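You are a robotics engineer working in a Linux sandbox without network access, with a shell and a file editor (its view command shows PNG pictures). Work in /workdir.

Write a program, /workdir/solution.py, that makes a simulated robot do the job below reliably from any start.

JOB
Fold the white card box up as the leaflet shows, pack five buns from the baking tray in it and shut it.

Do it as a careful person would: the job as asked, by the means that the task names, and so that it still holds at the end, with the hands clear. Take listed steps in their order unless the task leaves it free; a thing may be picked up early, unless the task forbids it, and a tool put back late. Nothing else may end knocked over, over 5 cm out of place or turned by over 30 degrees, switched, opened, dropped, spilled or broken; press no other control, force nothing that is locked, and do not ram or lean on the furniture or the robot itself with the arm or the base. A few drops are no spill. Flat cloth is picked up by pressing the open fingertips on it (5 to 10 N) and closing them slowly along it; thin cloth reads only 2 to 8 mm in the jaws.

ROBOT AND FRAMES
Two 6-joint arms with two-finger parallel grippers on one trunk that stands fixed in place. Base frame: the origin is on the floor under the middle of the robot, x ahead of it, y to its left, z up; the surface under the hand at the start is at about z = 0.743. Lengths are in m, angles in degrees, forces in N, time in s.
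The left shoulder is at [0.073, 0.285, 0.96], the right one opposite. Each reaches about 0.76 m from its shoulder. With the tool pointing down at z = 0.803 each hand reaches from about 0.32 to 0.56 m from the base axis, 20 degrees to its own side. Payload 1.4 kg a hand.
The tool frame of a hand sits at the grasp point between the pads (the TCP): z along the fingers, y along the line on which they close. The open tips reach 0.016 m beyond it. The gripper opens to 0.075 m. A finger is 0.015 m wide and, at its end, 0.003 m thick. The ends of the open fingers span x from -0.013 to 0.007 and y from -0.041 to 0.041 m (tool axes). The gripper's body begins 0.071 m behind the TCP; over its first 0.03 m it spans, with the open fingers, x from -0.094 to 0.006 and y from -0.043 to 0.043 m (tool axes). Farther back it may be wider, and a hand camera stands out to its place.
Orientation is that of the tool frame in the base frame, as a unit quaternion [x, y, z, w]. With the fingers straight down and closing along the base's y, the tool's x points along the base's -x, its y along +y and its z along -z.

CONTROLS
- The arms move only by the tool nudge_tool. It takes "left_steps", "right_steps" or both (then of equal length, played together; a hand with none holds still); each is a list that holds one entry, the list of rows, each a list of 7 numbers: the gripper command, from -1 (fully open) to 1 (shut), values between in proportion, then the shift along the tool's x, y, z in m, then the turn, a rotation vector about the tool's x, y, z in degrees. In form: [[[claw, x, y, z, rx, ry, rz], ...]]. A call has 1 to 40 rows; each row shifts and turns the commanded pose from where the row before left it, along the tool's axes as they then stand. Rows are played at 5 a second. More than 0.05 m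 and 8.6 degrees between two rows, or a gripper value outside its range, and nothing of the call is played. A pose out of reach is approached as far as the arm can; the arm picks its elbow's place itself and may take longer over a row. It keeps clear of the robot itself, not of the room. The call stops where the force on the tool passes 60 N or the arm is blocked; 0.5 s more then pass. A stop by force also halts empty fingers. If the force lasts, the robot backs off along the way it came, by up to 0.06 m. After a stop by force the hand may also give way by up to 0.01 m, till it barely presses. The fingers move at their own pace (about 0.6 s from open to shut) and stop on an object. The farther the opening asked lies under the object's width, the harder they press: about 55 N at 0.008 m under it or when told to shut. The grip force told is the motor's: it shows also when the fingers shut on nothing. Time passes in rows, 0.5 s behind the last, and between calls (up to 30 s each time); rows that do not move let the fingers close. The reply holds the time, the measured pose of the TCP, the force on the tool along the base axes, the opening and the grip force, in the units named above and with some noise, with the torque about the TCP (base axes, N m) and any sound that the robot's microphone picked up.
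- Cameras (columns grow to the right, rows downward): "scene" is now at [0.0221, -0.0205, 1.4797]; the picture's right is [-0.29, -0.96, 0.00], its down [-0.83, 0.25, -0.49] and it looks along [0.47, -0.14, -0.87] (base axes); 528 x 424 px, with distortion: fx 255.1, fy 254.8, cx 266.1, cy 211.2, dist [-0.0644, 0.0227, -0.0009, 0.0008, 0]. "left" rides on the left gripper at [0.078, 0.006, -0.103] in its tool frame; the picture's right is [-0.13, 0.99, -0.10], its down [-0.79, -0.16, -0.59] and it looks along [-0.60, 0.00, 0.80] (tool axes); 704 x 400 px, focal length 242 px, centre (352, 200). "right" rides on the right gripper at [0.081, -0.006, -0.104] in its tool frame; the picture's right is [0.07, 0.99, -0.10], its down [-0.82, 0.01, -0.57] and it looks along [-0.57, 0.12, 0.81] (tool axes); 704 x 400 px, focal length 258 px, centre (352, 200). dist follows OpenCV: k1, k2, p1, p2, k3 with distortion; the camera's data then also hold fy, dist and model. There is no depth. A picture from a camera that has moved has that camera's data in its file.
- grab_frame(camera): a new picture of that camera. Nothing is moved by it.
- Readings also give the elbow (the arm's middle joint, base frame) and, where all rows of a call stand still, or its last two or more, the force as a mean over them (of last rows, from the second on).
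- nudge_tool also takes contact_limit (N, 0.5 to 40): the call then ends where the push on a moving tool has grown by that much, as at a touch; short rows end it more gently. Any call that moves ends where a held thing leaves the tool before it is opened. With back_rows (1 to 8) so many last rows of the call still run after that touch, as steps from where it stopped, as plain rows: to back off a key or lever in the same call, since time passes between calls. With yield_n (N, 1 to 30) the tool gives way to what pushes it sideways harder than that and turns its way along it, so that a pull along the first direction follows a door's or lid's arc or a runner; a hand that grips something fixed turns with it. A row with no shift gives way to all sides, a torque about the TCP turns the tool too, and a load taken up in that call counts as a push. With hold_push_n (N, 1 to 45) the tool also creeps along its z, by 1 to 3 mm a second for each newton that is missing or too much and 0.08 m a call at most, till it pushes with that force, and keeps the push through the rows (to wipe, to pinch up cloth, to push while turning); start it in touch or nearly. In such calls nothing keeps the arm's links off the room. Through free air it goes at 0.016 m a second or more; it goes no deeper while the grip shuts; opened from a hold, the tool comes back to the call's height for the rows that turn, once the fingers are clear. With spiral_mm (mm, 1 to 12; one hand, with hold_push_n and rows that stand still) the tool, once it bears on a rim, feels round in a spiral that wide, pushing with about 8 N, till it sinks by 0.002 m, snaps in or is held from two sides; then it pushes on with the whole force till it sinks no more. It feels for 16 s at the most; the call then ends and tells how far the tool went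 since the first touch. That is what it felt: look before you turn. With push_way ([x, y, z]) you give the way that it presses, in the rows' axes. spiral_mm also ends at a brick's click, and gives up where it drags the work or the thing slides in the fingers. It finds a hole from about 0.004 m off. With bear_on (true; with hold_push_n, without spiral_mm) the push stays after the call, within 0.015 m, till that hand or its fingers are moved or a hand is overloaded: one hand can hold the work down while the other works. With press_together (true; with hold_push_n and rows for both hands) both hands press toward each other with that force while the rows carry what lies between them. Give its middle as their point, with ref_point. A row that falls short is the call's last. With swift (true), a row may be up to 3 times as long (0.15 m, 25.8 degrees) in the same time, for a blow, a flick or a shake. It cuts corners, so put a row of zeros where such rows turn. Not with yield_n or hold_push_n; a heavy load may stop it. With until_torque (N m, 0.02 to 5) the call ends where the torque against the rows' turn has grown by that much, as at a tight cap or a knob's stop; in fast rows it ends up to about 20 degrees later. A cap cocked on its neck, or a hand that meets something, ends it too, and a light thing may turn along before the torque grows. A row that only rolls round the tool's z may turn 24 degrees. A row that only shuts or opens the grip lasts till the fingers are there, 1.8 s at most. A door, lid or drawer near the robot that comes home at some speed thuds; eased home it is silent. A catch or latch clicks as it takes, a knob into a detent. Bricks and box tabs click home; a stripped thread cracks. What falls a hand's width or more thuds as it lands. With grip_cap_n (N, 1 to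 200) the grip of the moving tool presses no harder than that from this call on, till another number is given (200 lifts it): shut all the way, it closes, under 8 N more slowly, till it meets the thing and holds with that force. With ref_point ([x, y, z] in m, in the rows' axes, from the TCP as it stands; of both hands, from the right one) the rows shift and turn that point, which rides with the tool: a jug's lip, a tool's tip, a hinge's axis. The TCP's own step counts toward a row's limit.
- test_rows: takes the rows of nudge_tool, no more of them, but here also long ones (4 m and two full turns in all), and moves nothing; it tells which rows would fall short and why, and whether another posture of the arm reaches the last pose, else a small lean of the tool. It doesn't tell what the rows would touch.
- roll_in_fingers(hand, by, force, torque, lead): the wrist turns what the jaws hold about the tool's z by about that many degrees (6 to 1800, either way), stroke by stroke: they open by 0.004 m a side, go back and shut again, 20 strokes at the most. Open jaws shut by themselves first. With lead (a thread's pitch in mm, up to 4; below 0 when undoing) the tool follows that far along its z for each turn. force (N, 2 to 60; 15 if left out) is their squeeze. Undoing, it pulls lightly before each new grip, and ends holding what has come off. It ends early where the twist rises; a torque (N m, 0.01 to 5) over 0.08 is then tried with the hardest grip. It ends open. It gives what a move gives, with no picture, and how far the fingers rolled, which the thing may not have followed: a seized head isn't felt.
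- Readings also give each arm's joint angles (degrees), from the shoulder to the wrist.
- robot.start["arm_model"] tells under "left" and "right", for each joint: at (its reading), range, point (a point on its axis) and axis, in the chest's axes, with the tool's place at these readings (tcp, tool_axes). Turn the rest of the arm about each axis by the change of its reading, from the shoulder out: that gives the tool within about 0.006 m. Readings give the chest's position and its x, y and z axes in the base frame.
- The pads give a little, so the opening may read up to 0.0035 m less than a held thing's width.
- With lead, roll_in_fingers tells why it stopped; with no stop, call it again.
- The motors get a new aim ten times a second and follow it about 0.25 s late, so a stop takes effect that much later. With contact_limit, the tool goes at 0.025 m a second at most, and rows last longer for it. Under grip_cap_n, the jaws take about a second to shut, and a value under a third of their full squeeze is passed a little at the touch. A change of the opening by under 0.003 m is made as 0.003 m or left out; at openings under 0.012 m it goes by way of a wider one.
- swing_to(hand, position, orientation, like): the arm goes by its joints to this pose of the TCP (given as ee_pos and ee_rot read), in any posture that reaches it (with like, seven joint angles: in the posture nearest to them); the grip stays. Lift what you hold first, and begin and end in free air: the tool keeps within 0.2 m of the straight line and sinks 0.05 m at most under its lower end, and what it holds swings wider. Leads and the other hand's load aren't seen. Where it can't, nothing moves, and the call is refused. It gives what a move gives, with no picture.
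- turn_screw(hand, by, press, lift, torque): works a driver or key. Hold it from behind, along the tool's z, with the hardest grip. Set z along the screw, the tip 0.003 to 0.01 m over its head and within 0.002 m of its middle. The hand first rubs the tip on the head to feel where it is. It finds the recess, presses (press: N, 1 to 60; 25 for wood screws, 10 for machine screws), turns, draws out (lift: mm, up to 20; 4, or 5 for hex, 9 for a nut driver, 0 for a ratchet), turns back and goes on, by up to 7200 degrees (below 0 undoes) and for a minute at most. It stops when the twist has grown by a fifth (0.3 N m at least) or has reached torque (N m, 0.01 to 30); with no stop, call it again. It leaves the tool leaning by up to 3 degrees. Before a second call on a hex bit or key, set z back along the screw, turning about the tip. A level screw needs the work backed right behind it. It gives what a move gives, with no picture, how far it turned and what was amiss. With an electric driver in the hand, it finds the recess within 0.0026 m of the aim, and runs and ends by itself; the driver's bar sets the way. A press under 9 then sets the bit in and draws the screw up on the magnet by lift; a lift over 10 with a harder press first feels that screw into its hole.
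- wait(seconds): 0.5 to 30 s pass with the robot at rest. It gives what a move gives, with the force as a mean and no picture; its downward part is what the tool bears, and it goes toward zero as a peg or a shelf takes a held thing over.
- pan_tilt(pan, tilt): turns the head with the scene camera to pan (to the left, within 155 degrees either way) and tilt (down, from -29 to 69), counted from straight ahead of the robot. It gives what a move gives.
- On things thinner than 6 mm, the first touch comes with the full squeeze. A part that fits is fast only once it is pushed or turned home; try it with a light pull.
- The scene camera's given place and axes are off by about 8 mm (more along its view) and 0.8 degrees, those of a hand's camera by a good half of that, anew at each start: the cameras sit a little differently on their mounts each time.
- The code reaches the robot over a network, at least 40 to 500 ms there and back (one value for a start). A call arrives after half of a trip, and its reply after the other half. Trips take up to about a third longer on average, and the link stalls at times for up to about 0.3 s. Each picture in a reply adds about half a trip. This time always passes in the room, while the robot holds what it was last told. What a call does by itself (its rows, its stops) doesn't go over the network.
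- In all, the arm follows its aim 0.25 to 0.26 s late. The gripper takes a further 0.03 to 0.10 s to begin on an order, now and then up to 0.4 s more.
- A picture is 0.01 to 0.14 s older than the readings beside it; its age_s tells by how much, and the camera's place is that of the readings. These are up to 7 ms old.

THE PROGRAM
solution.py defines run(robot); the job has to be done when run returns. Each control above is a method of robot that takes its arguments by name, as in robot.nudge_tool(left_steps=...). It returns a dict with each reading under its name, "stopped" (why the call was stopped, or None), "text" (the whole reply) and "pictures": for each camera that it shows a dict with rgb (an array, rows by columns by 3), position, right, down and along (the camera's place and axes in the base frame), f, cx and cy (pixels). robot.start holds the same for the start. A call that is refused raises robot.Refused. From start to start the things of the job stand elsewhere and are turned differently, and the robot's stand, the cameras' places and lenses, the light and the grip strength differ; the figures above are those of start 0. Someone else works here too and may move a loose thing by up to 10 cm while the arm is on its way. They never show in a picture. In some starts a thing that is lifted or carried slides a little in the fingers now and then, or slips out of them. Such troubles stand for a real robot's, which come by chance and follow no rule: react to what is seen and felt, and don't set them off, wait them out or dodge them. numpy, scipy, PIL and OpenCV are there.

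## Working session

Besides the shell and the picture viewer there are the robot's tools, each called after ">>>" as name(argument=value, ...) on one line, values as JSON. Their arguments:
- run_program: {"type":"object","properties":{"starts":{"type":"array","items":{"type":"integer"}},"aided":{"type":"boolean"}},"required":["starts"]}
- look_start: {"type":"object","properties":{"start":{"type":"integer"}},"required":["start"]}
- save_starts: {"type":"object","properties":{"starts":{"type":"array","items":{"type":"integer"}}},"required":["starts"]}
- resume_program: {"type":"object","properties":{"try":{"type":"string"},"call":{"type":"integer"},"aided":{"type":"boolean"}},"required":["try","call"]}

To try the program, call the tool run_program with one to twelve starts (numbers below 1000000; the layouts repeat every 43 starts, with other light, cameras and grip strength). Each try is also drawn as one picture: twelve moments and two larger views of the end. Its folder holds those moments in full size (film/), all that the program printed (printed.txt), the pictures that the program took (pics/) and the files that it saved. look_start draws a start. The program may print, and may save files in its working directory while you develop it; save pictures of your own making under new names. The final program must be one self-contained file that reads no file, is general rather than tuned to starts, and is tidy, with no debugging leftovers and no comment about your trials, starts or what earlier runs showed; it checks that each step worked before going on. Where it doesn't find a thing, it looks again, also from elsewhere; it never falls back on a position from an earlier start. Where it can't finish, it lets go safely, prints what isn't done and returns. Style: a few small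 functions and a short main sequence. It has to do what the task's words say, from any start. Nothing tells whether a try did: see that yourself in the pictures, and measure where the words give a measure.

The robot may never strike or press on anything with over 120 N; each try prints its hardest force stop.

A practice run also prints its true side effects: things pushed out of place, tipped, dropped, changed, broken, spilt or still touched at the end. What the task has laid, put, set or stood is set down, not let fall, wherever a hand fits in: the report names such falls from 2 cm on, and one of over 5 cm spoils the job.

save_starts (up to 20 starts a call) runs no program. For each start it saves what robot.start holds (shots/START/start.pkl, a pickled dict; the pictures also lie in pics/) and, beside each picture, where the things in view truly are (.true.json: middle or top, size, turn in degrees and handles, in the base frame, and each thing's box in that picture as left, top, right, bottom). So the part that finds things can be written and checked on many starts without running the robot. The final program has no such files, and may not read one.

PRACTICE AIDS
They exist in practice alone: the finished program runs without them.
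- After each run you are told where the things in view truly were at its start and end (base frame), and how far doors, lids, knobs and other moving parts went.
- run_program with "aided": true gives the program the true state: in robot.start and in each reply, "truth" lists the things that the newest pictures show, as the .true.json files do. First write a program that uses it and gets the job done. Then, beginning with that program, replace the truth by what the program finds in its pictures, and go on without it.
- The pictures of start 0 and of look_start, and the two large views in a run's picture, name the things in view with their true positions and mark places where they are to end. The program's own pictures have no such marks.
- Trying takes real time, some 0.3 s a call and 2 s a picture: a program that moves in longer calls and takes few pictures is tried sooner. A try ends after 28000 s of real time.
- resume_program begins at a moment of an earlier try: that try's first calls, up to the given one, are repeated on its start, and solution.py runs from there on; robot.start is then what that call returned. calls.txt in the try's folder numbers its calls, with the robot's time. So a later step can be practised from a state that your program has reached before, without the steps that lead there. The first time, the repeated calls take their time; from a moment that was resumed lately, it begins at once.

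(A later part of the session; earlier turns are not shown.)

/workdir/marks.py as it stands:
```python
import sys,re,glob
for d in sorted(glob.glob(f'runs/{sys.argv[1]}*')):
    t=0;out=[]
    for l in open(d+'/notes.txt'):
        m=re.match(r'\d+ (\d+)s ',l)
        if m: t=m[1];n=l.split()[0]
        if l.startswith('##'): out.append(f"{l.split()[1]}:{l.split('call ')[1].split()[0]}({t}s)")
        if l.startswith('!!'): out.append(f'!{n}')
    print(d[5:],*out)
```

>>> run_program(starts=[0,2,8,9,10,14,20,27,28,35,37,12], aided=true)

```text
start 0: the program ran to its end; ended at 2123 s after 1570 calls; force stops 0; side effects: concha broken; picture: runs/092_start0/film.png
truly, at the start (base frame, m): white card box middle [0.449, 0.038, 0.744], turned -4.0 degrees; bun middle [0.418, -0.237, 0.759], turned -158.0 degrees; white card box inside top [0.449, 0.04, 0.746], turned -4.0 degrees; bun middle [0.327, -0.416, 0.759], turned 102.0 degrees; bun middle [0.479, -0.296, 0.759], turned 156.0 degrees; bun middle [0.349, -0.343, 0.759], turned -112.0 degrees; bun middle [0.258, -0.351, 0.759], turned -38.0 degrees; baking tray middle [0.371, -0.322, 0.748], turned 125.0 degrees; white card box left side middle [0.333, 0.045, 0.744], turned to 0.0 degrees (shut 90.0, open 0.0); white card box left front ear middle [0.326, -0.077, 0.744], turned to -0.0 degrees (shut 90.0, open 0.0); white card box left back ear middle [0.341, 0.166, 0.744], turned to 0.0 degrees (shut 90.0, open 0.0); white card box front wall middle [0.442, -0.083, 0.744], turned to -0.0 degrees (shut 90.0, open 0.0); white card box wall top middle [0.44, -0.111, 0.744], turned to -0.0 degrees (shut 90.0, open 0.0); white card box inner wall middle [0.438, -0.138, 0.744], turned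 to 0.0 degrees (shut 90.0, open 0.0); white card box back wall middle [0.457, 0.159, 0.744], turned to -0.0 degrees (shut 90.0, open 0.0); white card box right side middle [0.565, 0.031, 0.744], turned to 0.0 degrees (shut 90.0, open 0.0)
truly, at the end (base frame, m): white card box middle [0.391, 0.123, 0.744], turned -13.0 degrees; bun middle [0.441, 0.165, 0.758], turned 76.0 degrees; bun middle [0.369, 0.187, 0.758], turned -174.0 degrees; baking tray middle [0.379, -0.33, 0.748], turned 127.0 degrees; white card box left back ear middle [0.35, 0.228, 0.769], turned to 89.4 degrees (shut 90.0, open 0.0); white card box back wall middle [0.414, 0.218, 0.769], turned to 87.7 degrees (shut 90.0, open 0.0); white card box left lid wing middle [0.309, 0.146, 0.771], turned to 94.9 degrees (shut 90.0, open 0.0); white card box left side middle [0.302, 0.143, 0.769], turned to 89.7 degrees (shut 90.0, open 0.0); white card box right back ear middle [0.475, 0.199, 0.769], turned to 89.4 degrees (shut 90.0, open 0.0); white card box lid middle [0.393, 0.129, 0.79], turned to 94.3 degrees (shut 90.0, open 0.0)
truly, parts that move: white card box left side turns from 90 (shut) to 0 (open) degrees: 0 at the start, 0 to 142.4 on the way, 89.7 at the end; white card box left front ear turns from 90 (shut) to 0 (open) degrees: -0 at the start, -17.3 to 141.1 on the way, 89.6 at the end; white card box left back ear turns from 90 (shut) to 0 (open) degrees: 0 at the start, -17.2 to 152 on the way, 89.4 at the end; white card box front wall turns from 90 (shut) to 0 (open) degrees: -0 at the start, -1.2 to 91.4 on the way, 89.5 at the end; white card box wall top turns from 90 (shut) to 0 (open) degrees: -0 at the start, -0 to 85.3 on the way, 83.1 at the end; white card box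 inner wall turns from 90 (shut) to 0 (open) degrees: 0 at the start, 0 to 152.2 on the way, 96 at the end; white card box back wall turns from 90 (shut) to 0 (open) degrees: -0 at the start, -0.6 to 90.5 on the way, 87.7 at the end; white card box right side turns from 90 (shut) to 0 (open) degrees: 0 at the start, 0 to 139.8 on the way, 89.6 at the end

start 2: the program ran to its end; ended at 1631 s after 1331 calls; force stops 0; side effects: none; picture: runs/092_start2/film.png
truly, at the start (base frame, m): white card box middle [0.338, 0.261, 0.738], turned 18.0 degrees; bun middle [0.283, -0.158, 0.752], turned -118.0 degrees; white card box inside top [0.338, 0.263, 0.739], turned 18.0 degrees; bun middle [0.338, -0.207, 0.752], turned 149.0 degrees; bun middle [0.46, -0.077, 0.752], turned 33.0 degrees; bun middle [0.383, -0.115, 0.752], turned -21.0 degrees; bun middle [0.409, -0.028, 0.752], turned -152.0 degrees; baking tray middle [0.378, -0.099, 0.741], turned 137.0 degrees; white card box left front ear middle [0.265, 0.11, 0.738], turned to -0.0 degrees (shut 90.0, open 0.0); white card box front wall middle [0.375, 0.146, 0.738], turned to -0.0 degrees (shut 90.0, open 0.0); white card box wall top middle [0.383, 0.119, 0.738], turned to -0.0 degrees (shut 90.0, open 0.0); white card box inner wall middle [0.392, 0.093, 0.738], turned to 0.0 degrees (shut 90.0, open 0.0); white card box left side middle [0.228, 0.226, 0.738], turned to 0.0 degrees (shut 90.0, open 0.0); white card box right front ear middle [0.486, 0.18, 0.738], turned to -0.0 degrees (shut 90.0, open 0.0); white card box right side middle [0.449, 0.297, 0.738], turned to 0.0 degrees (shut 90.0, open 0.0); white card box left back ear middle [0.191, 0.342, 0.738], turned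 to 0.0 degrees (shut 90.0, open 0.0)
truly, at the end (base frame, m): white card box middle [0.384, 0.187, 0.738], turned -8.0 degrees; bun middle [0.439, 0.243, 0.752], turned 131.0 degrees; bun middle [0.355, 0.24, 0.752], turned 135.0 degrees; bun middle [0.343, 0.147, 0.752], turned 89.0 degrees; white card box left back ear middle [0.334, 0.289, 0.763], turned to 89.5 degrees (shut 90.0, open 0.0); white card box back wall middle [0.398, 0.283, 0.762], turned to 88.1 degrees (shut 90.0, open 0.0); white card box left side middle [0.294, 0.2, 0.762], turned to 89.5 degrees (shut 90.0, open 0.0); white card box right back ear middle [0.461, 0.27, 0.763], turned to 89.5 degrees (shut 90.0, open 0.0)
truly, parts that move: white card box left front ear turns from 90 (shut) to 0 (open) degrees: -0 at the start, -17.1 to 140.6 on the way, 89.6 at the end; white card box front wall turns from 90 (shut) to 0 (open) degrees: -0 at the start, -3 to 91.4 on the way, 89.5 at the end; white card box wall top turns from 90 (shut) to 0 (open) degrees: -0 at the start, -0.2 to 84.2 on the way, 82 at the end; white card box inner wall turns from 90 (shut) to 0 (open) degrees: 0 at the start, 0 to 147 on the way, 97.1 at the end; white card box left side turns from 90 (shut) to 0 (open) degrees: 0 at the start, 0 to 142.4 on the way, 89.5 at the end; white card box right front ear turns from 90 (shut) to 0 (open) degrees: -0 at the start, -7.2 to 140.7 on the way, 89.6 at the end; white card box right side turns from 90 (shut) to 0 (open) degrees: 0 at the start, 0 to 138 on the way, 89.5 at the end; white card box left back ear turns from 90 (shut) to 0 (open) degrees: 0 at the start, -17.1 to 151.1 on the way, 89.5 at the end
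Trying to fold the wings and the flap: the box is not to be seen.

start 8: the program ran to its end; ended at 1853 s after 1413 calls; force stops 0; side effects: none; picture: runs/092_start8/film.png
truly, at the start (base frame, m): white card box middle [0.441, 0.195, 0.743], turned 11.0 degrees; bun middle [0.519, -0.124, 0.759], turned -74.0 degrees; white card box inside top [0.44, 0.196, 0.744], turned 11.0 degrees; bun middle [0.367, -0.158, 0.759], turned 98.0 degrees; bun middle [0.461, -0.17, 0.759], turned 111.0 degrees; bun middle [0.408, -0.231, 0.759], turned -46.0 degrees; bun middle [0.565, -0.178, 0.759], turned 106.0 degrees; white card box left front ear middle [0.35, 0.052, 0.743], turned to -0.0 degrees (shut 90.0, open 0.0); white card box left side middle [0.327, 0.173, 0.743], turned to 0.0 degrees (shut 90.0, open 0.0); white card box front wall middle [0.463, 0.075, 0.743], turned to -0.0 degrees (shut 90.0, open 0.0); white card box wall top middle [0.469, 0.048, 0.743], turned to -0.0 degrees (shut 90.0, open 0.0); white card box inner wall middle [0.474, 0.021, 0.743], turned to 0.0 degrees (shut 90.0, open 0.0); white card box left back ear middle [0.304, 0.291, 0.743], turned to 0.0 degrees (shut 90.0, open 0.0); white card box back wall middle [0.418, 0.314, 0.743], turned to -0.0 degrees (shut 90.0, open 0.0); baking tray middle [0.467, -0.178, 0.746], turned 107.0 degrees; white card box right front ear middle [0.578, 0.096, 0.743], turned to -0.0 degrees (shut 90.0, open 0.0)
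truly, at the end (base frame, m): white card box middle [0.387, 0.146, 0.743], turned -10.0 degrees; bun middle [0.431, 0.193, 0.758], turned 67.0 degrees; bun middle [0.358, 0.208, 0.758], turned -82.0 degrees; bun middle [0.414, 0.092, 0.758], turned 23.0 degrees; bun middle [0.345, 0.1, 0.758], turned 175.0 degrees; white card box left back ear middle [0.339, 0.249, 0.767], turned to 89.6 degrees (shut 90.0, open 0.0); white card box back wall middle [0.403, 0.241, 0.767], turned to 89.7 degrees (shut 90.0, open 0.0); white card box left lid wing middle [0.303, 0.163, 0.769], turned to 93.8 degrees (shut 90.0, open 0.0); white card box left side middle [0.296, 0.161, 0.767], turned to 89.4 degrees (shut 90.0, open 0.0); white card box right back ear middle [0.466, 0.227, 0.767], turned to 89.6 degrees (shut 90.0, open 0.0); white card box lid middle [0.388, 0.151, 0.788], turned to 92.4 degrees (shut 90.0, open 0.0)
truly, parts that move: white card box left front ear turns from 90 (shut) to 0 (open) degrees: -0 at the start, -18.2 to 142.2 on the way, 89.6 at the end; white card box left side turns from 90 (shut) to 0 (open) degrees: 0 at the start, 0 to 142.8 on the way, 89.4 at the end; white card box front wall turns from 90 (shut) to 0 (open) degrees: -0 at the start, -1.6 to 90.6 on the way, 89.4 at the end; white card box wall top turns from 90 (shut) to 0 (open) degrees: -0 at the start, -0.1 to 89 on the way, 87.1 at the end; white card box inner wall turns from 90 (shut) to 0 (open) degrees: 0 at the start, 0 to 140 on the way, 92.1 at the end; white card box left back ear turns from 90 (shut) to 0 (open) degrees: 0 at the start, -18.1 to 151.7 on the way, 89.6 at the end; white card box back wall turns from 90 (shut) to 0 (open) degrees: -0 at the start,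 -0.7 to 90.5 on the way, 89.7 at the end; white card box right front ear turns from 90 (shut) to 0 (open) degrees: -0 at the start, -12 to 141.2 on the way, 89.6 at the end

start 9: the program ran to its end; ended at 1706 s after 1154 calls; force stops 0; side effects: none; picture: runs/092_start9/film.png
truly, at the start (base frame, m): white card box middle [0.345, 0.06, 0.748], turned 8.0 degrees; bun middle [0.412, -0.223, 0.764], turned 169.0 degrees; white card box inside top [0.345, 0.062, 0.749], turned 8.0 degrees; bun middle [0.418, -0.314, 0.764], turned 125.0 degrees; bun middle [0.236, -0.291, 0.764], turned 11.0 degrees; bun middle [0.313, -0.252, 0.764], turned 65.0 degrees; bun middle [0.248, -0.2, 0.764], turned -1.0 degrees; white card box left side middle [0.23, 0.045, 0.748], turned to 0.0 degrees (shut 90.0, open 0.0); white card box left front ear middle [0.247, -0.077, 0.748], turned to -0.0 degrees (shut 90.0, open 0.0); white card box front wall middle [0.361, -0.06, 0.748], turned to -0.0 degrees (shut 90.0, open 0.0); white card box wall top middle [0.365, -0.088, 0.748], turned to -0.0 degrees (shut 90.0, open 0.0); white card box inner wall middle [0.369, -0.115, 0.748], turned to 0.0 degrees (shut 90.0, open 0.0); white card box left back ear middle [0.215, 0.164, 0.748], turned to 0.0 degrees (shut 90.0, open 0.0); white card box back wall middle [0.329, 0.18, 0.748], turned to -0.0 degrees (shut 90.0, open 0.0); baking tray middle [0.32, -0.26, 0.751], turned 81.0 degrees; white card box right side middle [0.461, 0.075, 0.748], turned to 0.0 degrees (shut 90.0, open 0.0)
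truly, at the end (base frame, m): bun middle [0.412, -0.223, 0.764], turned 169.0 degrees; bun middle [0.418, -0.314, 0.764], turned 125.0 degrees; white card box left lid wing middle [0.336, 0.374, 0.767], turned to 87.0 degrees (shut 90.0, open 0.0); white card box lid middle [0.424, 0.368, 0.748], turned to 0.0 degrees (shut 90.0, open 0.0); white card box lid flap middle [0.428, 0.473, 0.762], turned to 44.6 degrees (shut 90.0, open 0.0); white card box back wall middle [0.419, 0.252, 0.748], turned to -0.0 degrees (shut 90.0, open 0.0); white card box right lid wing middle [0.511, 0.368, 0.767], turned to 88.7 degrees (shut 90.0, open 0.0); baking tray middle [0.32, -0.26, 0.751], turned 81.0 degrees
truly, parts that move: white card box left side turns from 90 (shut) to 0 (open) degrees: 0 at the start, 0 to 143.4 on the way, 89.1 at the end; white card box left front ear turns from 90 (shut) to 0 (open) degrees: -0 at the start, -20.4 to 141 on the way, 85.2 at the end; white card box front wall turns from 90 (shut) to 0 (open) degrees: -0 at the start, -2.7 to 90.6 on the way, 89.4 at the end; white card box wall top turns from 90 (shut) to 0 (open) degrees: -0 at the start, -0.1 to 88 on the way, 86.3 at the end; white card box inner wall turns from 90 (shut) to 0 (open) degrees: 0 at the start, 0 to 146 on the way, 92.9 at the end; white card box left back ear turns from 90 (shut) to 0 (open) degrees: 0 at the start, -20.4 to 151.7 on the way, 87.4 at the end; white card box back wall turns from 90 (shut) to 0 (open) degrees: -0 at the start, -1 to 0.6 on the way, -0 at the end; white card box right side turns from 90 (shut) to 0 (open) degrees: 0 at the start, 0 to 142 on the way, 89 at the end
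Trying to lock the front: the tabs did not click home.
Trying to fold the wings and the flap: the box is not to be seen.
Trying to fold the wings and the flap: the left arm has no room for its work.

start 10: the program ran to its end; ended at 1828 s after 1535 calls; force stops 0; side effects: none; picture: runs/092_start10/film.png
truly, at the start (base frame, m): white card box middle [0.42, 0.288, 0.738], turned -35.0 degrees; bun middle [0.377, -0.019, 0.754], turned -151.0 degrees; white card box inside top [0.421, 0.289, 0.74], turned -35.0 degrees; bun middle [0.362, -0.192, 0.754], turned 58.0 degrees; bun middle [0.397, -0.1, 0.754], turned -61.0 degrees; bun middle [0.439, -0.182, 0.754], turned -171.0 degrees; bun middle [0.456, -0.014, 0.754], turned -25.0 degrees; baking tray middle [0.405, -0.091, 0.742], turned 0.0 degrees; white card box inner wall middle [0.318, 0.144, 0.738], turned to 0.0 degrees (shut 90.0, open 0.0); white card box wall top middle [0.334, 0.166, 0.738], turned to -0.0 degrees (shut 90.0, open 0.0); white card box front wall middle [0.35, 0.189, 0.738], turned to -0.0 degrees (shut 90.0, open 0.0); white card box left front ear middle [0.255, 0.255, 0.738], turned to -0.0 degrees (shut 90.0, open 0.0); white card box right front ear middle [0.444, 0.121, 0.738], turned to -0.0 degrees (shut 90.0, open 0.0); white card box left side middle [0.325, 0.355, 0.738], turned to 0.0 degrees (shut 90.0, open 0.0); white card box right side middle [0.515, 0.221, 0.738], turned to 0.0 degrees (shut 90.0, open 0.0); white card box back wall middle [0.49, 0.387, 0.738], turned to -0.0 degrees (shut 90.0, open 0.0)
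truly, at the end (base frame, m): white card box middle [0.391, 0.172, 0.738], turned -1.0 degrees; bun middle [0.429, 0.227, 0.753], turned 58.0 degrees; bun middle [0.354, 0.235, 0.753], turned -119.0 degrees; white card box left back ear middle [0.329, 0.268, 0.763], turned to 89.4 degrees (shut 90.0, open 0.0); white card box back wall middle [0.393, 0.27, 0.763], turned to 88.0 degrees (shut 90.0, open 0.0); white card box right back ear middle [0.457, 0.264, 0.763], turned to 89.5 degrees (shut 90.0, open 0.0); white card box left lid wing middle [0.303, 0.179, 0.765], turned to 88.8 degrees (shut 90.0, open 0.0); white card box left side middle [0.299, 0.175, 0.763], turned to 89.6 degrees (shut 90.0, open 0.0); white card box lid middle [0.391, 0.179, 0.784], turned to 94.1 degrees (shut 90.0, open 0.0)
truly, parts that move: white card box inner wall turns from 90 (shut) to 0 (open) degrees: 0 at the start, 0 to 141 on the way, 99.9 at the end; white card box wall top turns from 90 (shut) to 0 (open) degrees: -0 at the start, -0.1 to 80.1 on the way, 79.1 at the end; white card box front wall turns from 90 (shut) to 0 (open) degrees: -0 at the start, -4 to 90.6 on the way, 89.5 at the end; white card box left front ear turns from 90 (shut) to 0 (open) degrees: -0 at the start, -16 to 140.8 on the way, 89.6 at the end; white card box right front ear turns from 90 (shut) to 0 (open) degrees: -0 at the start, -27.9 to 140.9 on the way, 89.6 at the end; white card box left side turns from 90 (shut) to 0 (open) degrees: 0 at the start, 0 to 142.5 on the way, 89.6 at the end; white card box right side turns from 90 (shut) to 0 (open) degrees: 0 at the start, 0 to 146.8 on the way, 89.8 at the end; white card box back wall turns from 90 (shut) to 0 (open) degrees: -0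 at the start, -1.5 to 90.5 on the way, 88 at the end
Trying to lock the front: the tabs did not click home.

start 14: the program ran to its end; ended at 1340 s after 1212 calls; force stops 0; side effects: none; picture: runs/092_start14/film.png
truly, at the start (base frame, m): white card box middle [0.291, 0.188, 0.741], turned -2.0 degrees; bun middle [0.249, -0.287, 0.756], turned 77.0 degrees; white card box inside top [0.291, 0.19, 0.743], turned -2.0 degrees; bun middle [0.328, -0.231, 0.756], turned -49.0 degrees; bun middle [0.33, -0.138, 0.756], turned 80.0 degrees; bun middle [0.419, -0.149, 0.756], turned 74.0 degrees; bun middle [0.35, -0.293, 0.756], turned 60.0 degrees; white card box wall top middle [0.287, 0.039, 0.741], turned to -0.0 degrees (shut 90.0, open 0.0); white card box inner wall middle [0.286, 0.012, 0.741], turned to 0.0 degrees (shut 90.0, open 0.0); white card box front wall middle [0.288, 0.067, 0.741], turned to -0.0 degrees (shut 90.0, open 0.0); baking tray middle [0.335, -0.219, 0.744], turned 157.0 degrees; white card box left front ear middle [0.172, 0.069, 0.741], turned to -0.0 degrees (shut 90.0, open 0.0); white card box right front ear middle [0.404, 0.062, 0.741], turned to -0.0 degrees (shut 90.0, open 0.0); white card box left side middle [0.175, 0.192, 0.741], turned to 0.0 degrees (shut 90.0, open 0.0); white card box right side middle [0.408, 0.185, 0.741], turned to 0.0 degrees (shut 90.0, open 0.0); white card box back wall middle [0.295, 0.309, 0.741], turned to -0.0 degrees (shut 90.0, open 0.0)
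truly, at the end (base frame, m): white card box middle [0.35, 0.13, 0.741], turned -4.0 degrees; bun middle [0.249, -0.287, 0.756], turned 77.0 degrees; white card box inside top [0.35, 0.132, 0.743], turned -4.0 degrees; bun middle [0.328, -0.231, 0.756], turned -49.0 degrees; bun middle [0.419, -0.149, 0.756], turned 74.0 degrees; bun middle [0.35, -0.293, 0.756], turned 60.0 degrees; white card box lid flap middle [0.373, 0.434, 0.877], turned to 37.4 degrees (shut 90.0, open 0.0); white card box lid middle [0.367, 0.347, 0.813], turned to -1.0 degrees (shut 90.0, open 0.0); white card box right lid wing middle [0.452, 0.334, 0.831], turned to 92.8 degrees (shut 90.0, open 0.0); white card box left back ear middle [0.293, 0.23, 0.766], turned to 86.5 degrees (shut 90.0, open 0.0); white card box back wall middle [0.359, 0.248, 0.754], turned to 31.2 degrees (shut 90.0, open 0.0); baking tray middle [0.335, -0.219, 0.744], turned 157.0 degrees; white card box right back ear middle [0.422, 0.22, 0.766], turned to 87.1 degrees (shut 90.0, open 0.0)
truly, parts that move: white card box wall top turns from 90 (shut) to 0 (open) degrees: -0 at the start, -0.1 to 87.7 on the way, 86.4 at the end; white card box inner wall turns from 90 (shut) to 0 (open) degrees: 0 at the start, 0 to 143.2 on the way, 92.7 at the end; white card box front wall turns from 90 (shut) to 0 (open) degrees: -0 at the start, -1.1 to 91.2 on the way, 89.4 at the end; white card box left front ear turns from 90 (shut) to 0 (open) degrees: -0 at the start, -14.6 to 143.3 on the way, 89.6 at the end; white card box right front ear turns from 90 (shut) to 0 (open) degrees: -0 at the start, -9.3 to 140.9 on the way, 89.6 at the end; white card box left side turns from 90 (shut) to 0 (open) degrees: 0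 at the start, 0 to 141.5 on the way, 89 at the end; white card box right side turns from 90 (shut) to 0 (open) degrees: 0 at the start, 0 to 139 on the way, 89.1 at the end; white card box back wall turns from 90 (shut) to 0 (open) degrees: -0 at the start, -2 to 31.2 on the way, 31.2 at the end
Trying to lock the front: the tabs did not click home.
Trying to pack the buns: the right arm has no room for its work.
Trying to pack the buns: the right arm has no room for its work.

start 20: the program ran to its end; ended at 2074 s after 1384 calls; force stops 0; side effects: none; picture: runs/092_start20/film.png
truly, at the start (base frame, m): white card box middle [0.273, 0.279, 0.732], turned 8.0 degrees; bun middle [0.485, 0.007, 0.747], turned -153.0 degrees; white card box inside top [0.273, 0.28, 0.733], turned 8.0 degrees; bun middle [0.45, -0.18, 0.747], turned 8.0 degrees; bun middle [0.41, -0.018, 0.747], turned 88.0 degrees; bun middle [0.376, -0.167, 0.747], turned -177.0 degrees; bun middle [0.401, -0.105, 0.747], turned -103.0 degrees; baking tray middle [0.427, -0.092, 0.736], turned -9.0 degrees; white card box right front ear middle [0.405, 0.174, 0.732], turned to -0.0 degrees (shut 90.0, open 0.0); white card box front wall middle [0.29, 0.158, 0.732], turned to -0.0 degrees (shut 90.0, open 0.0); white card box wall top middle [0.294, 0.131, 0.732], turned to -0.0 degrees (shut 90.0, open 0.0); white card box inner wall middle [0.298, 0.104, 0.732], turned to 0.0 degrees (shut 90.0, open 0.0); white card box right side middle [0.388, 0.295, 0.732], turned to 0.0 degrees (shut 90.0, open 0.0); white card box left front ear middle [0.176, 0.141, 0.732], turned to -0.0 degrees (shut 90.0, open 0.0); white card box right back ear middle [0.37,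 0.415, 0.732], turned to 0.0 degrees (shut 90.0, open 0.0); white card box back wall middle [0.256, 0.399, 0.732], turned to -0.0 degrees (shut 90.0, open 0.0)
truly, at the end (base frame, m): white card box middle [0.393, 0.189, 0.732], turned -6.0 degrees; bun middle [0.432, 0.243, 0.746], turned 167.0 degrees; bun middle [0.36, 0.255, 0.746], turned -176.0 degrees; bun middle [0.351, 0.151, 0.746], turned -103.0 degrees; white card box left back ear middle [0.338, 0.288, 0.757], turned to 89.5 degrees (shut 90.0, open 0.0); white card box back wall middle [0.402, 0.286, 0.757], turned to 88.9 degrees (shut 90.0, open 0.0); white card box left lid wing middle [0.306, 0.201, 0.758], turned to 89.5 degrees (shut 90.0, open 0.0); white card box left side middle [0.301, 0.198, 0.757], turned to 89.5 degrees (shut 90.0, open 0.0); white card box right back ear middle [0.465, 0.276, 0.757], turned to 90.2 degrees (shut 90.0, open 0.0); white card box lid middle [0.393, 0.195, 0.778], turned to 93.2 degrees (shut 90.0, open 0.0); white card box right side middle [0.484, 0.18, 0.757], turned to 89.5 degrees (shut 90.0, open 0.0)
truly, parts that move: white card box right front ear turns from 90 (shut) to 0 (open) degrees: -0 at the start, -10.8 to 140.6 on the way, 89.6 at the end; white card box front wall turns from 90 (shut) to 0 (open) degrees: -0 at the start, -2.3 to 90.6 on the way, 89.5 at the end; white card box wall top turns from 90 (shut) to 0 (open) degrees: -0 at the start, -0.1 to 83 on the way, 81.2 at the end; white card box inner wall turns from 90 (shut) to 0 (open) degrees: 0 at the start, 0 to 134.1 on the way, 97.9 at the end; white card box right side turns from 90 (shut) to 0 (open) degrees: 0 at the start, 0 to 139.7 on the way, 89.5 at the end; white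 card box left front ear turns from 90 (shut) to 0 (open) degrees: -0 at the start, -27.9 to 141.2 on the way, 89.6 at the end; white card box right back ear turns from 90 (shut) to 0 (open) degrees: 0 at the start, -10.7 to 151.7 on the way, 90.2 at the end; white card box back wall turns from 90 (shut) to 0 (open) degrees: -0 at the start, -0.2 to 90.6 on the way, 88.9 at the end
Trying to fold the wings and the flap: the box is not to be seen.
Trying to shut the lid: a wing of the lid is outside.
Trying to shut the lid: a wing of the lid is outside.

start 27: the program ran to its end; ended at 1843 s after 1463 calls; force stops 0; side effects: none; picture: runs/092_start27/film.png
truly, at the start (base frame, m): white card box middle [0.477, -0.01, 0.743], turned 2.0 degrees; bun middle [0.469, -0.294, 0.76], turned 42.0 degrees; white card box inside top [0.477, -0.008, 0.745], turned 2.0 degrees; bun middle [0.545, -0.338, 0.76], turned 58.0 degrees; bun middle [0.578, -0.41, 0.76], turned -52.0 degrees; bun middle [0.549, -0.26, 0.76], turned 71.0 degrees; bun middle [0.5, -0.432, 0.76], turned -132.0 degrees; white card box left side middle [0.361, -0.015, 0.743], turned to 0.0 degrees (shut 90.0, open 0.0); white card box left back ear middle [0.356, 0.106, 0.743], turned to 0.0 degrees (shut 90.0, open 0.0); white card box left front ear middle [0.366, -0.137, 0.743], turned to -0.0 degrees (shut 90.0, open 0.0); white card box inner wall middle [0.484, -0.186, 0.743], turned to 0.0 degrees (shut 90.0, open 0.0); baking tray middle [0.525, -0.35, 0.747], turned 4.0 degrees; white card box wall top middle [0.483, -0.159, 0.743], turned to -0.0 degrees (shut 90.0, open 0.0); white card box back wall middle [0.472, 0.111, 0.743], turned to -0.0 degrees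 (shut 90.0, open 0.0); white card box front wall middle [0.482, -0.131, 0.743], turned to -0.0 degrees (shut 90.0, open 0.0); white card box left lid wing middle [0.361, 0.226, 0.743], turned to 0.0 degrees (shut 90.0, open 0.0)
truly, at the end (base frame, m): white card box middle [0.442, 0.119, 0.743], turned -7.0 degrees; bun middle [0.486, 0.18, 0.758], turned 52.0 degrees; bun middle [0.408, 0.185, 0.758], turned -145.0 degrees; bun middle [0.442, 0.123, 0.758], turned -143.0 degrees; bun middle [0.439, 0.204, 0.768], turned 112.0 degrees; white card box left back ear middle [0.389, 0.222, 0.768], turned to 83.5 degrees (shut 90.0, open 0.0); baking tray middle [0.525, -0.35, 0.747], turned 4.0 degrees; white card box left side middle [0.351, 0.13, 0.768], turned to 89.2 degrees (shut 90.0, open 0.0)
truly, parts that move: white card box left side turns from 90 (shut) to 0 (open) degrees: 0 at the start, 0 to 144.2 on the way, 89.2 at the end; white card box left back ear turns from 90 (shut) to 0 (open) degrees: 0 at the start, -20.8 to 151.7 on the way, 83.5 at the end; white card box left front ear turns from 90 (shut) to 0 (open) degrees: -0 at the start, -20.9 to 140.5 on the way, 89.6 at the end; white card box inner wall turns from 90 (shut) to 0 (open) degrees: 0 at the start, 0 to 147.7 on the way, 100.3 at the end; white card box wall top turns from 90 (shut) to 0 (open) degrees: -0 at the start, -0 to 80 on the way, 78.7 at the end; white card box back wall turns from 90 (shut) to 0 (open) degrees: -0 at the start, -0.2 to 31.8 on the way, 29.6 at the end; white card box front wall turns from 90 (shut) to 0 (open) degrees: -0 at the start, -2.2 to 90.6 on the way, 89.5 at the end; white card box left lid wing turns from 90 (shut) to 0 (open) degrees: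 0 at the start, 0 to 166.1 on the way, 93.6 at the end
Trying to lock the front: the right arm has no room for its work.
Trying to fold the wings and the flap: the box is not to be seen.
Trying to pack the buns: a bun is not to be seen.

start 28: the program ran to its end; ended at 1411 s after 964 calls; force stops 0; side effects: bun box right side is still touched; picture: runs/092_start28/film.png
truly, at the start (base frame, m): white card box middle [0.538, 0.15, 0.745], turned 36.0 degrees; bun middle [0.583, -0.141, 0.76], turned 67.0 degrees; white card box inside top [0.537, 0.151, 0.747], turned 36.0 degrees; bun middle [0.672, -0.111, 0.76], turned -2.0 degrees; bun middle [0.481, -0.098, 0.76], turned -98.0 degrees; bun middle [0.652, -0.204, 0.76], turned 14.0 degrees; bun middle [0.48, -0.166, 0.76], turned 115.0 degrees; white card box left back ear middle [0.373, 0.179, 0.745], turned to 0.0 degrees (shut 90.0, open 0.0); white card box left lid wing middle [0.31, 0.281, 0.745], turned to 0.0 degrees (shut 90.0, open 0.0); white card box left side middle [0.444, 0.081, 0.745], turned to 0.0 degrees (shut 90.0, open 0.0); white card box back wall middle [0.466, 0.248, 0.745], turned to -0.0 degrees (shut 90.0, open 0.0); white card box lid middle [0.398, 0.341, 0.745], turned to -0.0 degrees (shut 90.0, open 0.0); white card box left front ear middle [0.516, -0.017, 0.745], turned to -0.0 degrees (shut 90.0, open 0.0); white card box lid flap middle [0.332, 0.431, 0.745], turned to -0.0 degrees (shut 90.0, open 0.0); white card box right back ear middle [0.56, 0.316, 0.745], turned to 0.0 degrees (shut 90.0, open 0.0); white card box front wall middle [0.609, 0.052, 0.745], turned to -0.0 degrees (shut 90.0, open 0.0)
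truly, at the end (base frame, m): white card box middle [0.199, 0.123, 0.106], turned -141.0 degrees; bun middle [0.583, -0.141, 0.76], turned 67.0 degrees; bun middle [0.672, -0.111, 0.76], turned -2.0 degrees; bun middle [0.481, -0.098, 0.76], turned -98.0 degrees; bun middle [0.652, -0.204, 0.76], turned 14.0 degrees; bun middle [0.48, -0.166, 0.76], turned 115.0 degrees
truly, parts that move: white card box left back ear turns from 90 (shut) to 0 (open) degrees: 0 at the start, -25.6 to 151.1 on the way, 87 at the end; white card box left lid wing turns from 90 (shut) to 0 (open) degrees: 0 at the start, 0 to 0 on the way, -0 at the end; white card box left side turns from 90 (shut) to 0 (open) degrees: 0 at the start, 0 to 145.6 on the way, 88.9 at the end; white card box back wall turns from 90 (shut) to 0 (open) degrees: -0 at the start, -0.3 to 0.4 on the way, -0.1 at the end; white card box lid turns from 90 (shut) to 0 (open) degrees: -0 at the start, -0.2 to 0.2 on the way, 0.1 at the end; white card box left front ear turns from 90 (shut) to 0 (open) degrees: -0 at the start, -25.7 to 141.4 on the way, 89.6 at the end; white card box lid flap turns from 90 (shut) to 0 (open) degrees: -0 at the start, -0 to 87.7 on the way, 46.7 at the end; white card box right back ear turns from 90 (shut) to 0 (open) degrees: 0 at the start, -11.6 to 151.7 on the way, 87.3 at the end
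Trying to fold the wings and the flap: the box is not to be seen.
Trying to fold the wings and the flap: the box is not to be seen.
Trying to fold the wings and the flap: the box is not to be seen.

start 35: the program ran to its end; ended at 1985 s after 1436 calls; force stops 0; side effects: none; picture: runs/092_start35/film.png
truly, at the start (base frame, m): white card box middle [0.476, 0.144, 0.743], turned -10.0 degrees; bun middle [0.498, -0.304, 0.758], turned -15.0 degrees; white card box inside top [0.477, 0.146, 0.744], turned -10.0 degrees; bun middle [0.654, -0.202, 0.758], turned 157.0 degrees; bun middle [0.536, -0.195, 0.758], turned -74.0 degrees; bun middle [0.464, -0.238, 0.758], turned -139.0 degrees; bun middle [0.606, -0.141, 0.758], turned 14.0 degrees; white card box left front ear middle [0.34, 0.044, 0.743], turned to -0.0 degrees (shut 90.0, open 0.0); white card box left side middle [0.362, 0.165, 0.743], turned to 0.0 degrees (shut 90.0, open 0.0); baking tray middle [0.551, -0.214, 0.747], turned -57.0 degrees; white card box front wall middle [0.455, 0.025, 0.743], turned to -0.0 degrees (shut 90.0, open 0.0); white card box wall top middle [0.45, -0.003, 0.743], turned to -0.0 degrees (shut 90.0, open 0.0); white card box inner wall middle [0.445, -0.03, 0.743], turned to 0.0 degrees (shut 90.0, open 0.0); white card box left back ear middle [0.384, 0.283, 0.743], turned to 0.0 degrees (shut 90.0, open 0.0); white card box back wall middle [0.498, 0.263, 0.743], turned to -0.0 degrees (shut 90.0, open 0.0); white card box right front ear middle [0.569, 0.003, 0.743], turned to -0.0 degrees (shut 90.0, open 0.0)
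truly, at the end (base frame, m): white card box middle [0.406, 0.14, 0.743], turned -6.0 degrees; bun middle [0.449, 0.192, 0.757], turned -112.0 degrees; bun middle [0.375, 0.2, 0.757], turned -45.0 degrees; bun middle [0.41, 0.147, 0.757], turned 1.0 degrees; bun middle [0.447, 0.089, 0.757], turned 90.0 degrees; bun middle [0.366, 0.096, 0.757], turned -128.0 degrees; white card box left back ear middle [0.352, 0.24, 0.767], turned to 89.5 degrees (shut 90.0, open 0.0); white card box back wall middle [0.416, 0.237, 0.767], turned to 88.0 degrees (shut 90.0, open 0.0); white card box left lid wing middle [0.319, 0.153, 0.769], turned to 89.1 degrees (shut 90.0, open 0.0); white card box left side middle [0.314, 0.15, 0.767], turned to 89.6 degrees (shut 90.0, open 0.0); white card box right back ear middle [0.48, 0.226, 0.767], turned to 89.5 degrees (shut 90.0, open 0.0); white card box lid middle [0.406, 0.146, 0.788], turned to 94.0 degrees (shut 90.0, open 0.0)
truly, parts that move: white card box left front ear turns from 90 (shut) to 0 (open) degrees: -0 at the start, -14.8 to 140.3 on the way, 89.6 at the end; white card box left side turns from 90 (shut) to 0 (open) degrees: 0 at the start, 0 to 141.4 on the way, 89.6 at the end; white card box front wall turns from 90 (shut) to 0 (open) degrees: -0 at the start, -1.3 to 90.8 on the way, 89.5 at the end; white card box wall top turns from 90 (shut) to 0 (open) degrees: -0 at the start, -0 to 80.4 on the way, 79 at the end; white card box inner wall turns from 90 (shut) to 0 (open) degrees: 0 at the start, 0 to 139.6 on the way, 100 at the end; white card box left back ear turns from 90 (shut) to 0 (open) degrees: 0 at the start, -14.7 to 152.2 on the way, 89.5 at the end; white card box back wall turns from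 90 (shut) to 0 (open) degrees: -0 at the start, -0.8 to 90.5 on the way, 88 at the end; white card box right front ear turns from 90 (shut) to 0 (open) degrees: -0 at the start, -25.1 to 141.1 on the way, 89.6 at the end
Trying to lock the front: the tabs did not click home.
Trying to fold the wings and the flap: the box is not to be seen.

start 37: the program ran to its end; ended at 1346 s after 997 calls; force stops 0; side effects: none; picture: runs/092_start37/film.png
truly, at the start (base frame, m): white card box middle [0.503, 0.263, 0.732], turned 18.0 degrees; bun middle [0.595, -0.169, 0.746], turned -44.0 degrees; white card box inside top [0.503, 0.265, 0.733], turned 18.0 degrees; bun middle [0.635, -0.246, 0.746], turned 8.0 degrees; bun middle [0.693, -0.196, 0.746], turned 80.0 degrees; bun middle [0.528, -0.106, 0.746], turned -162.0 degrees; bun middle [0.575, -0.05, 0.746], turned 12.0 degrees; white card box left front ear middle [0.431, 0.111, 0.732], turned to -0.0 degrees (shut 90.0, open 0.0); white card box left side middle [0.393, 0.227, 0.732], turned to 0.0 degrees (shut 90.0, open 0.0); white card box front wall middle [0.541, 0.148, 0.732], turned to -0.0 degrees (shut 90.0, open 0.0); white card box wall top middle [0.549, 0.121, 0.732], turned to -0.0 degrees (shut 90.0, open 0.0); white card box inner wall middle [0.558, 0.095, 0.732], turned to 0.0 degrees (shut 90.0, open 0.0); white card box left back ear middle [0.356, 0.342, 0.732], turned to 0.0 degrees (shut 90.0, open 0.0); baking tray middle [0.598, -0.149, 0.735], turned 42.0 degrees; white card box back wall middle [0.466, 0.378, 0.732], turned to -0.0 degrees (shut 90.0, open 0.0)
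truly, at the end (base frame, m): bun middle [0.595, -0.169, 0.746], turned -44.0 degrees; bun middle [0.635, -0.246, 0.746], turned 8.0 degrees; bun middle [0.693, -0.196, 0.746], turned 80.0 degrees; bun middle [0.528, -0.106, 0.746], turned -162.0 degrees; white card box left lid wing middle [0.337, 0.38, 0.751], turned to 81.0 degrees (shut 90.0, open 0.0); white card box lid middle [0.427, 0.373, 0.732], turned to 0.0 degrees (shut 90.0, open 0.0); white card box lid flap middle [0.43, 0.478, 0.746], turned to 46.9 degrees (shut 90.0, open 0.0); white card box back wall middle [0.422, 0.257, 0.732], turned to -0.0 degrees (shut 90.0, open 0.0); white card box right lid wing middle [0.512, 0.373, 0.751], turned to 93.5 degrees (shut 90.0, open 0.0)
truly, parts that move: white card box left front ear turns from 90 (shut) to 0 (open) degrees: -0 at the start, -17.5 to 142.6 on the way, 89.6 at the end; white card box left side turns from 90 (shut) to 0 (open) degrees: 0 at the start, 0 to 142.5 on the way, 89.3 at the end; white card box front wall turns from 90 (shut) to 0 (open) degrees: -0 at the start, -2.6 to 90.6 on the way, 89.5 at the end; white card box wall top turns from 90 (shut) to 0 (open) degrees: -0 at the start, -0.1 to 80.8 on the way, 79.8 at the end; white card box inner wall turns from 90 (shut) to 0 (open) degrees: 0 at the start, 0 to 136.5 on the way, 99.2 at the end; white card box left back ear turns from 90 (shut) to 0 (open) degrees: 0 at the start, -17.5 to 151.3 on the way, 86.8 at the end; white card box back wall turns from 90 (shut) to 0 (open) degrees: -0 at the start, -0.3 to 0.3 on the way, -0 at the end; white card box left lid wing turns from 90 (shut) to 0 (open) degrees: 0 at the start, 0 to 153.9 on the way, 81 at the end
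Trying to fold the wings and the flap: the box is not to be seen.
Trying to fold the wings and the flap: the left arm has no room for its work.
Trying to fold the wings and the flap: the left arm has no room for its work.

start 12: the program ran to its end; ended at 1683 s after 1305 calls; force stops 0; side effects: none; picture: runs/092_start12/film.png
truly, at the start (base frame, m): white card box middle [0.513, 0.114, 0.745], turned 1.0 degrees; bun middle [0.351, -0.337, 0.761], turned -146.0 degrees; white card box inside top [0.513, 0.116, 0.746], turned 1.0 degrees; bun middle [0.573, -0.303, 0.761], turned -84.0 degrees; bun middle [0.526, -0.385, 0.761], turned 159.0 degrees; bun middle [0.37, -0.269, 0.761], turned -118.0 degrees; bun middle [0.447, -0.32, 0.761], turned 73.0 degrees; white card box left front ear middle [0.4, -0.011, 0.745], turned to -0.0 degrees (shut 90.0, open 0.0); white card box left side middle [0.397, 0.111, 0.745], turned to 0.0 degrees (shut 90.0, open 0.0); white card box left back ear middle [0.395, 0.232, 0.745], turned to 0.0 degrees (shut 90.0, open 0.0); white card box front wall middle [0.516, -0.007, 0.745], turned to -0.0 degrees (shut 90.0, open 0.0); white card box wall top middle [0.517, -0.035, 0.745], turned to -0.0 degrees (shut 90.0, open 0.0); white card box inner wall middle [0.518, -0.062, 0.745], turned to 0.0 degrees (shut 90.0, open 0.0); white card box back wall middle [0.511, 0.235, 0.745], turned to -0.0 degrees (shut 90.0, open 0.0); white card box left lid wing middle [0.402, 0.352, 0.745], turned to 0.0 degrees (shut 90.0, open 0.0); baking tray middle [0.459, -0.329, 0.749], turned -104.0 degrees
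truly, at the end (base frame, m): white card box middle [0.426, 0.117, 0.745], turned -6.0 degrees; bun middle [0.465, 0.172, 0.76], turned -160.0 degrees; white card box inside top [0.426, 0.119, 0.746], turned -6.0 degrees; bun middle [0.394, 0.183, 0.76], turned -172.0 degrees; baking tray middle [0.459, -0.329, 0.749], turned -104.0 degrees; white card box left back ear middle [0.372, 0.217, 0.77], turned to 89.4 degrees (shut 90.0, open 0.0); white card box back wall middle [0.437, 0.214, 0.77], turned to 87.7 degrees (shut 90.0, open 0.0); white card box left lid wing middle [0.341, 0.131, 0.771], turned to 93.2 degrees (shut 90.0, open 0.0); white card box left side middle [0.335, 0.127, 0.77], turned to 89.6 degrees (shut 90.0, open 0.0); white card box right back ear middle [0.5, 0.203, 0.77], turned to 89.4 degrees (shut 90.0, open 0.0)
truly, parts that move: white card box left front ear turns from 90 (shut) to 0 (open) degrees: -0 at the start, -20.4 to 141.4 on the way, 89.6 at the end; white card box left side turns from 90 (shut) to 0 (open) degrees: 0 at the start, 0 to 143.6 on the way, 89.6 at the end; white card box left back ear turns from 90 (shut) to 0 (open) degrees: 0 at the start, -20.4 to 150.7 on the way, 89.4 at the end; white card box front wall turns from 90 (shut) to 0 (open) degrees: -0 at the start, -1.9 to 90.7 on the way, 89.4 at the end; white card box wall top turns from 90 (shut) to 0 (open) degrees: -0 at the start, -0.1 to 86.9 on the way, 85.1 at the end; white card box inner wall turns from 90 (shut) to 0 (open) degrees: 0 at the start, 0 to 149.7 on the way, 94.1 at the end; white card box back wall turns from 90 (shut) to 0 (open) degrees: -0 at the start, -1 to 90.5 on the way, 87.7 at the end; white card box left lid wing turns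 from 90 (shut) to 0 (open) degrees: 0 at the start, 0 to 164.6 on the way, 93.2 at the end
```

```bash
cd /workdir; python3 marks.py 092; grep -E '!!|\?\? fail' runs/092*/notes.txt | sed 's/runs.092_//; s/.notes.txt//' | cut -c1-150 | uniq -c; grep -c leant runs/092*/notes.txt | grep -v ':0'
```

```text
092_start0 0:36(48s) 1:47(70s) 2:376(468s) 3:387(487s) 4:458(666s) 5:685(931s) 6:848(1121s) 7:1225(1575s) 8:1278(1648s) 9:1473(2021s) 10:1568(2120s)
092_start10 0:6(8s) 1:17(29s) 2:309(350s) 3:320(366s) 4:391(528s) 5:641(785s) !803 6:987(1144s) 7:1242(1420s) 8:1297(1494s) 9:1438(1740s) 10:1533(1825s)
092_start12 0:21(27s) 1:32(49s) 2:324(382s) 3:335(401s) 4:406(571s) 5:633(818s) 6:736(940s) 7:1014(1260s) 8:1067(1330s) 9:1208(1589s) 10:1303(1680s)
092_start14 0:21(21s) 1:32(42s) 2:316(334s) 3:327(351s) 4:389(488s) 5:593(686s) !755 6:860(948s) 7:1111(1211s) 8:1166(1283s) !1172 !1194
092_start2 0:51(51s) 1:62(72s) 2:279(312s) 3:290(331s) 4:352(476s) 5:579(708s) 6:730(870s) !975 7:1040(1222s) 8:1093(1291s) 9:1234(1541s) 10:1329(1628s)
092_start20 0:51(66s) 1:62(91s) 2:331(475s) 3:342(497s) 4:404(656s) 5:583(889s) 6:698(1048s) !918 7:956(1413s) 8:1009(1495s) 9:1163(1817s) !1258 !1368
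092_start27 0:51(66s) 1:62(87s) 2:313(358s) 3:324(376s) 4:386(513s) 5:613(733s) !753 6:776(895s) !1021 7:1084(1227s) 8:1137(1291s) !1447
092_start28 0:21(28s) 1:32(52s) 2:327(460s) 3:338(481s) 4:400(641s) 5:588(892s) 6:703(1048s) !889 !918 !947
092_start35 0:51(61s) 1:62(84s) 2:329(425s) 3:340(445s) 4:402(597s) 5:583(814s) !745 6:862(1153s) !1111 7:1148(1524s) 8:1201(1601s) 9:1339(1879s) 10:1434(1981s)
092_start37 0:21(27s) 1:32(50s) 2:338(436s) 3:349(456s) 4:420(636s) 5:576(823s) 6:713(996s) !958 !971 !983
092_start8 0:21(25s) 1:32(48s) 2:328(396s) 3:339(414s) 4:408(584s) 5:594(807s) 6:733(968s) 7:1122(1416s) 8:1175(1488s) 9:1313(1753s) 10:1411(1850s)
092_start9 0:51(70s) 1:62(95s) 2:329(479s) 3:340(502s) 4:402(665s) 5:583(912s) !745 6:874(1311s) !1127 !1140
      1 start10:!! FAILED the tabs did not click home ['lock_the_front:1090']
      1 start14:  ?? fail left has no room for its work ['raise_the_sides', 'crease', 'lever', 'go']
      1 start14:!! FAILED the tabs did not click home ['lock_the_front:1090']
      1 start14:  ?? fail right has no room for its work ['pack_the_buns', 'move_bun', 'take_bun', 'go']
      1 start14:!! FAILED the right arm has no room for its work ['pack_the_buns:1129', 'move_bun:1002', 'take_bun:995', 'go:280', '_fail:1376', 'fail:163']
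      1 start14:  ?? fail right has no room for its work ['attempt', 'let_go', 'let_go', 'go']
      1 start14:  ?? fail right has no room for its work ['pack_the_buns', 'move_bun', 'take_bun', 'go']
      1 start14:!! FAILED the right arm has no room for its work ['pack_the_buns:1129', 'move_bun:1002', 'take_bun:995', 'go:280', '_fail:1376', 'fail:163']
      1 start2:  ?? fail left was stopped on its way ['fold_the_wings_and_the_flap', 'crease', 'lever', 'go']
      1 start2:!! FAILED the box is not to be seen ['fold_the_wings_and_the_flap:1098', 'crease:769', 'look:589']
      1 start20:  ?? fail left was stopped on its way ['fold_the_wings_and_the_flap', 'crease', 'lever', 'go']
      1 start20:!! FAILED the box is not to be seen ['fold_the_wings_and_the_flap:1098', 'crease:769', 'look:589']
      2 start20:!! FAILED a wing of the lid is outside ['shut_the_lid:1148']
      1 start27:  ?? fail right has no room for its work ['attempt', 'lock_the_front', 'roll_front', 'go']
      1 start27:!! FAILED the right arm has no room for its work ['lock_the_front:1086', 'roll_front:853', 'go:280', '_fail:1376', 'fail:163']
      1 start27:  ?? fail left was stopped on its way ['fold_the_wings_and_the_flap', 'crease', 'lever', 'go']
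      1 start27:!! FAILED the box is not to be seen ['fold_the_wings_and_the_flap:1098', 'crease:769', 'look:589']
      1 start27:!! FAILED a bun is not to be seen ['pack_the_buns:1122']
      1 start28:  ?? fail left skidded ['attempt', 'fold_the_wings_and_the_flap', 'crease', 'lever']
      1 start28:!! FAILED the box is not to be seen ['fold_the_wings_and_the_flap:1098', 'crease:769', 'look:589']
      2 start28:!! FAILED the box is not to be seen ['look:589']
      1 start35:!! FAILED the tabs did not click home ['lock_the_front:1090']
      1 start35:  ?? fail left was stopped on its way ['fold_the_wings_and_the_flap', 'crease', 'lever', 'go']
      1 start35:!! FAILED the box is not to be seen ['fold_the_wings_and_the_flap:1098', 'crease:769', 'look:589']
      1 start37:  ?? fail left has no room for its work ['raise_the_sides', 'crease', 'lever', 'go']
      3 start37:  ?? fail left has no room for its work ['g', 'look', 'views_from', 'go']
      1 start37:!! FAILED the box is not to be seen ['fold_the_wings_and_the_flap:1098', 'crease:769', 'look:589']
      1 start37:  ?? fail left has no room for its work ['attempt', 'let_go', 'let_go', 'go']
      1 start37:  ?? fail left has no room for its work ['let_go', 'let_go', 'park', 'go']
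      1 start37:  ?? fail left has no room for its work ['run', 'main', 'attempt', 'go']
      1 start37:!! FAILED the left arm has no room for its work ['go:280', '_fail:1376', 'fail:163']
      1 start37:  ?? fail left has no room for its work ['attempt', 'let_go', 'let_go', 'go']
      1 start37:  ?? fail left has no room for its work ['let_go', 'let_go', 'park', 'go']
      1 start37:  ?? fail left has no room for its work ['run', 'main', 'attempt', 'go']
      1 start37:!! FAILED the left arm has no room for its work ['go:280', '_fail:1376', 'fail:163']
      1 start37:  ?? fail left has no room for its work ['attempt', 'let_go', 'let_go', 'go']
      1 start37:  ?? fail left has no room for its work ['let_go', 'let_go', 'park', 'go']
      1 start9:!! FAILED the tabs did not click home ['lock_the_front:1090']
      3 start9:  ?? fail left has no room for its work ['g', 'look', 'views_from', 'go']
      1 start9:!! FAILED the box is not to be seen ['fold_the_wings_and_the_flap:1098', 'crease:769', 'look:589']
      1 start9:  ?? fail left has no room for its work ['attempt', 'let_go', 'let_go', 'go']
      1 start9:  ?? fail left has no room for its work ['let_go', 'let_go', 'park', 'go']
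      1 start9:  ?? fail left has no room for its work ['run', 'main', 'attempt', 'go']
      1 start9:!! FAILED the left arm has no room for its work ['go:280', '_fail:1376', 'fail:163']
      1 start9:  ?? fail left has no room for its work ['attempt', 'let_go', 'let_go', 'go']
      1 start9:  ?? fail left has no room for its work ['let_go', 'let_go', 'park', 'go']
```

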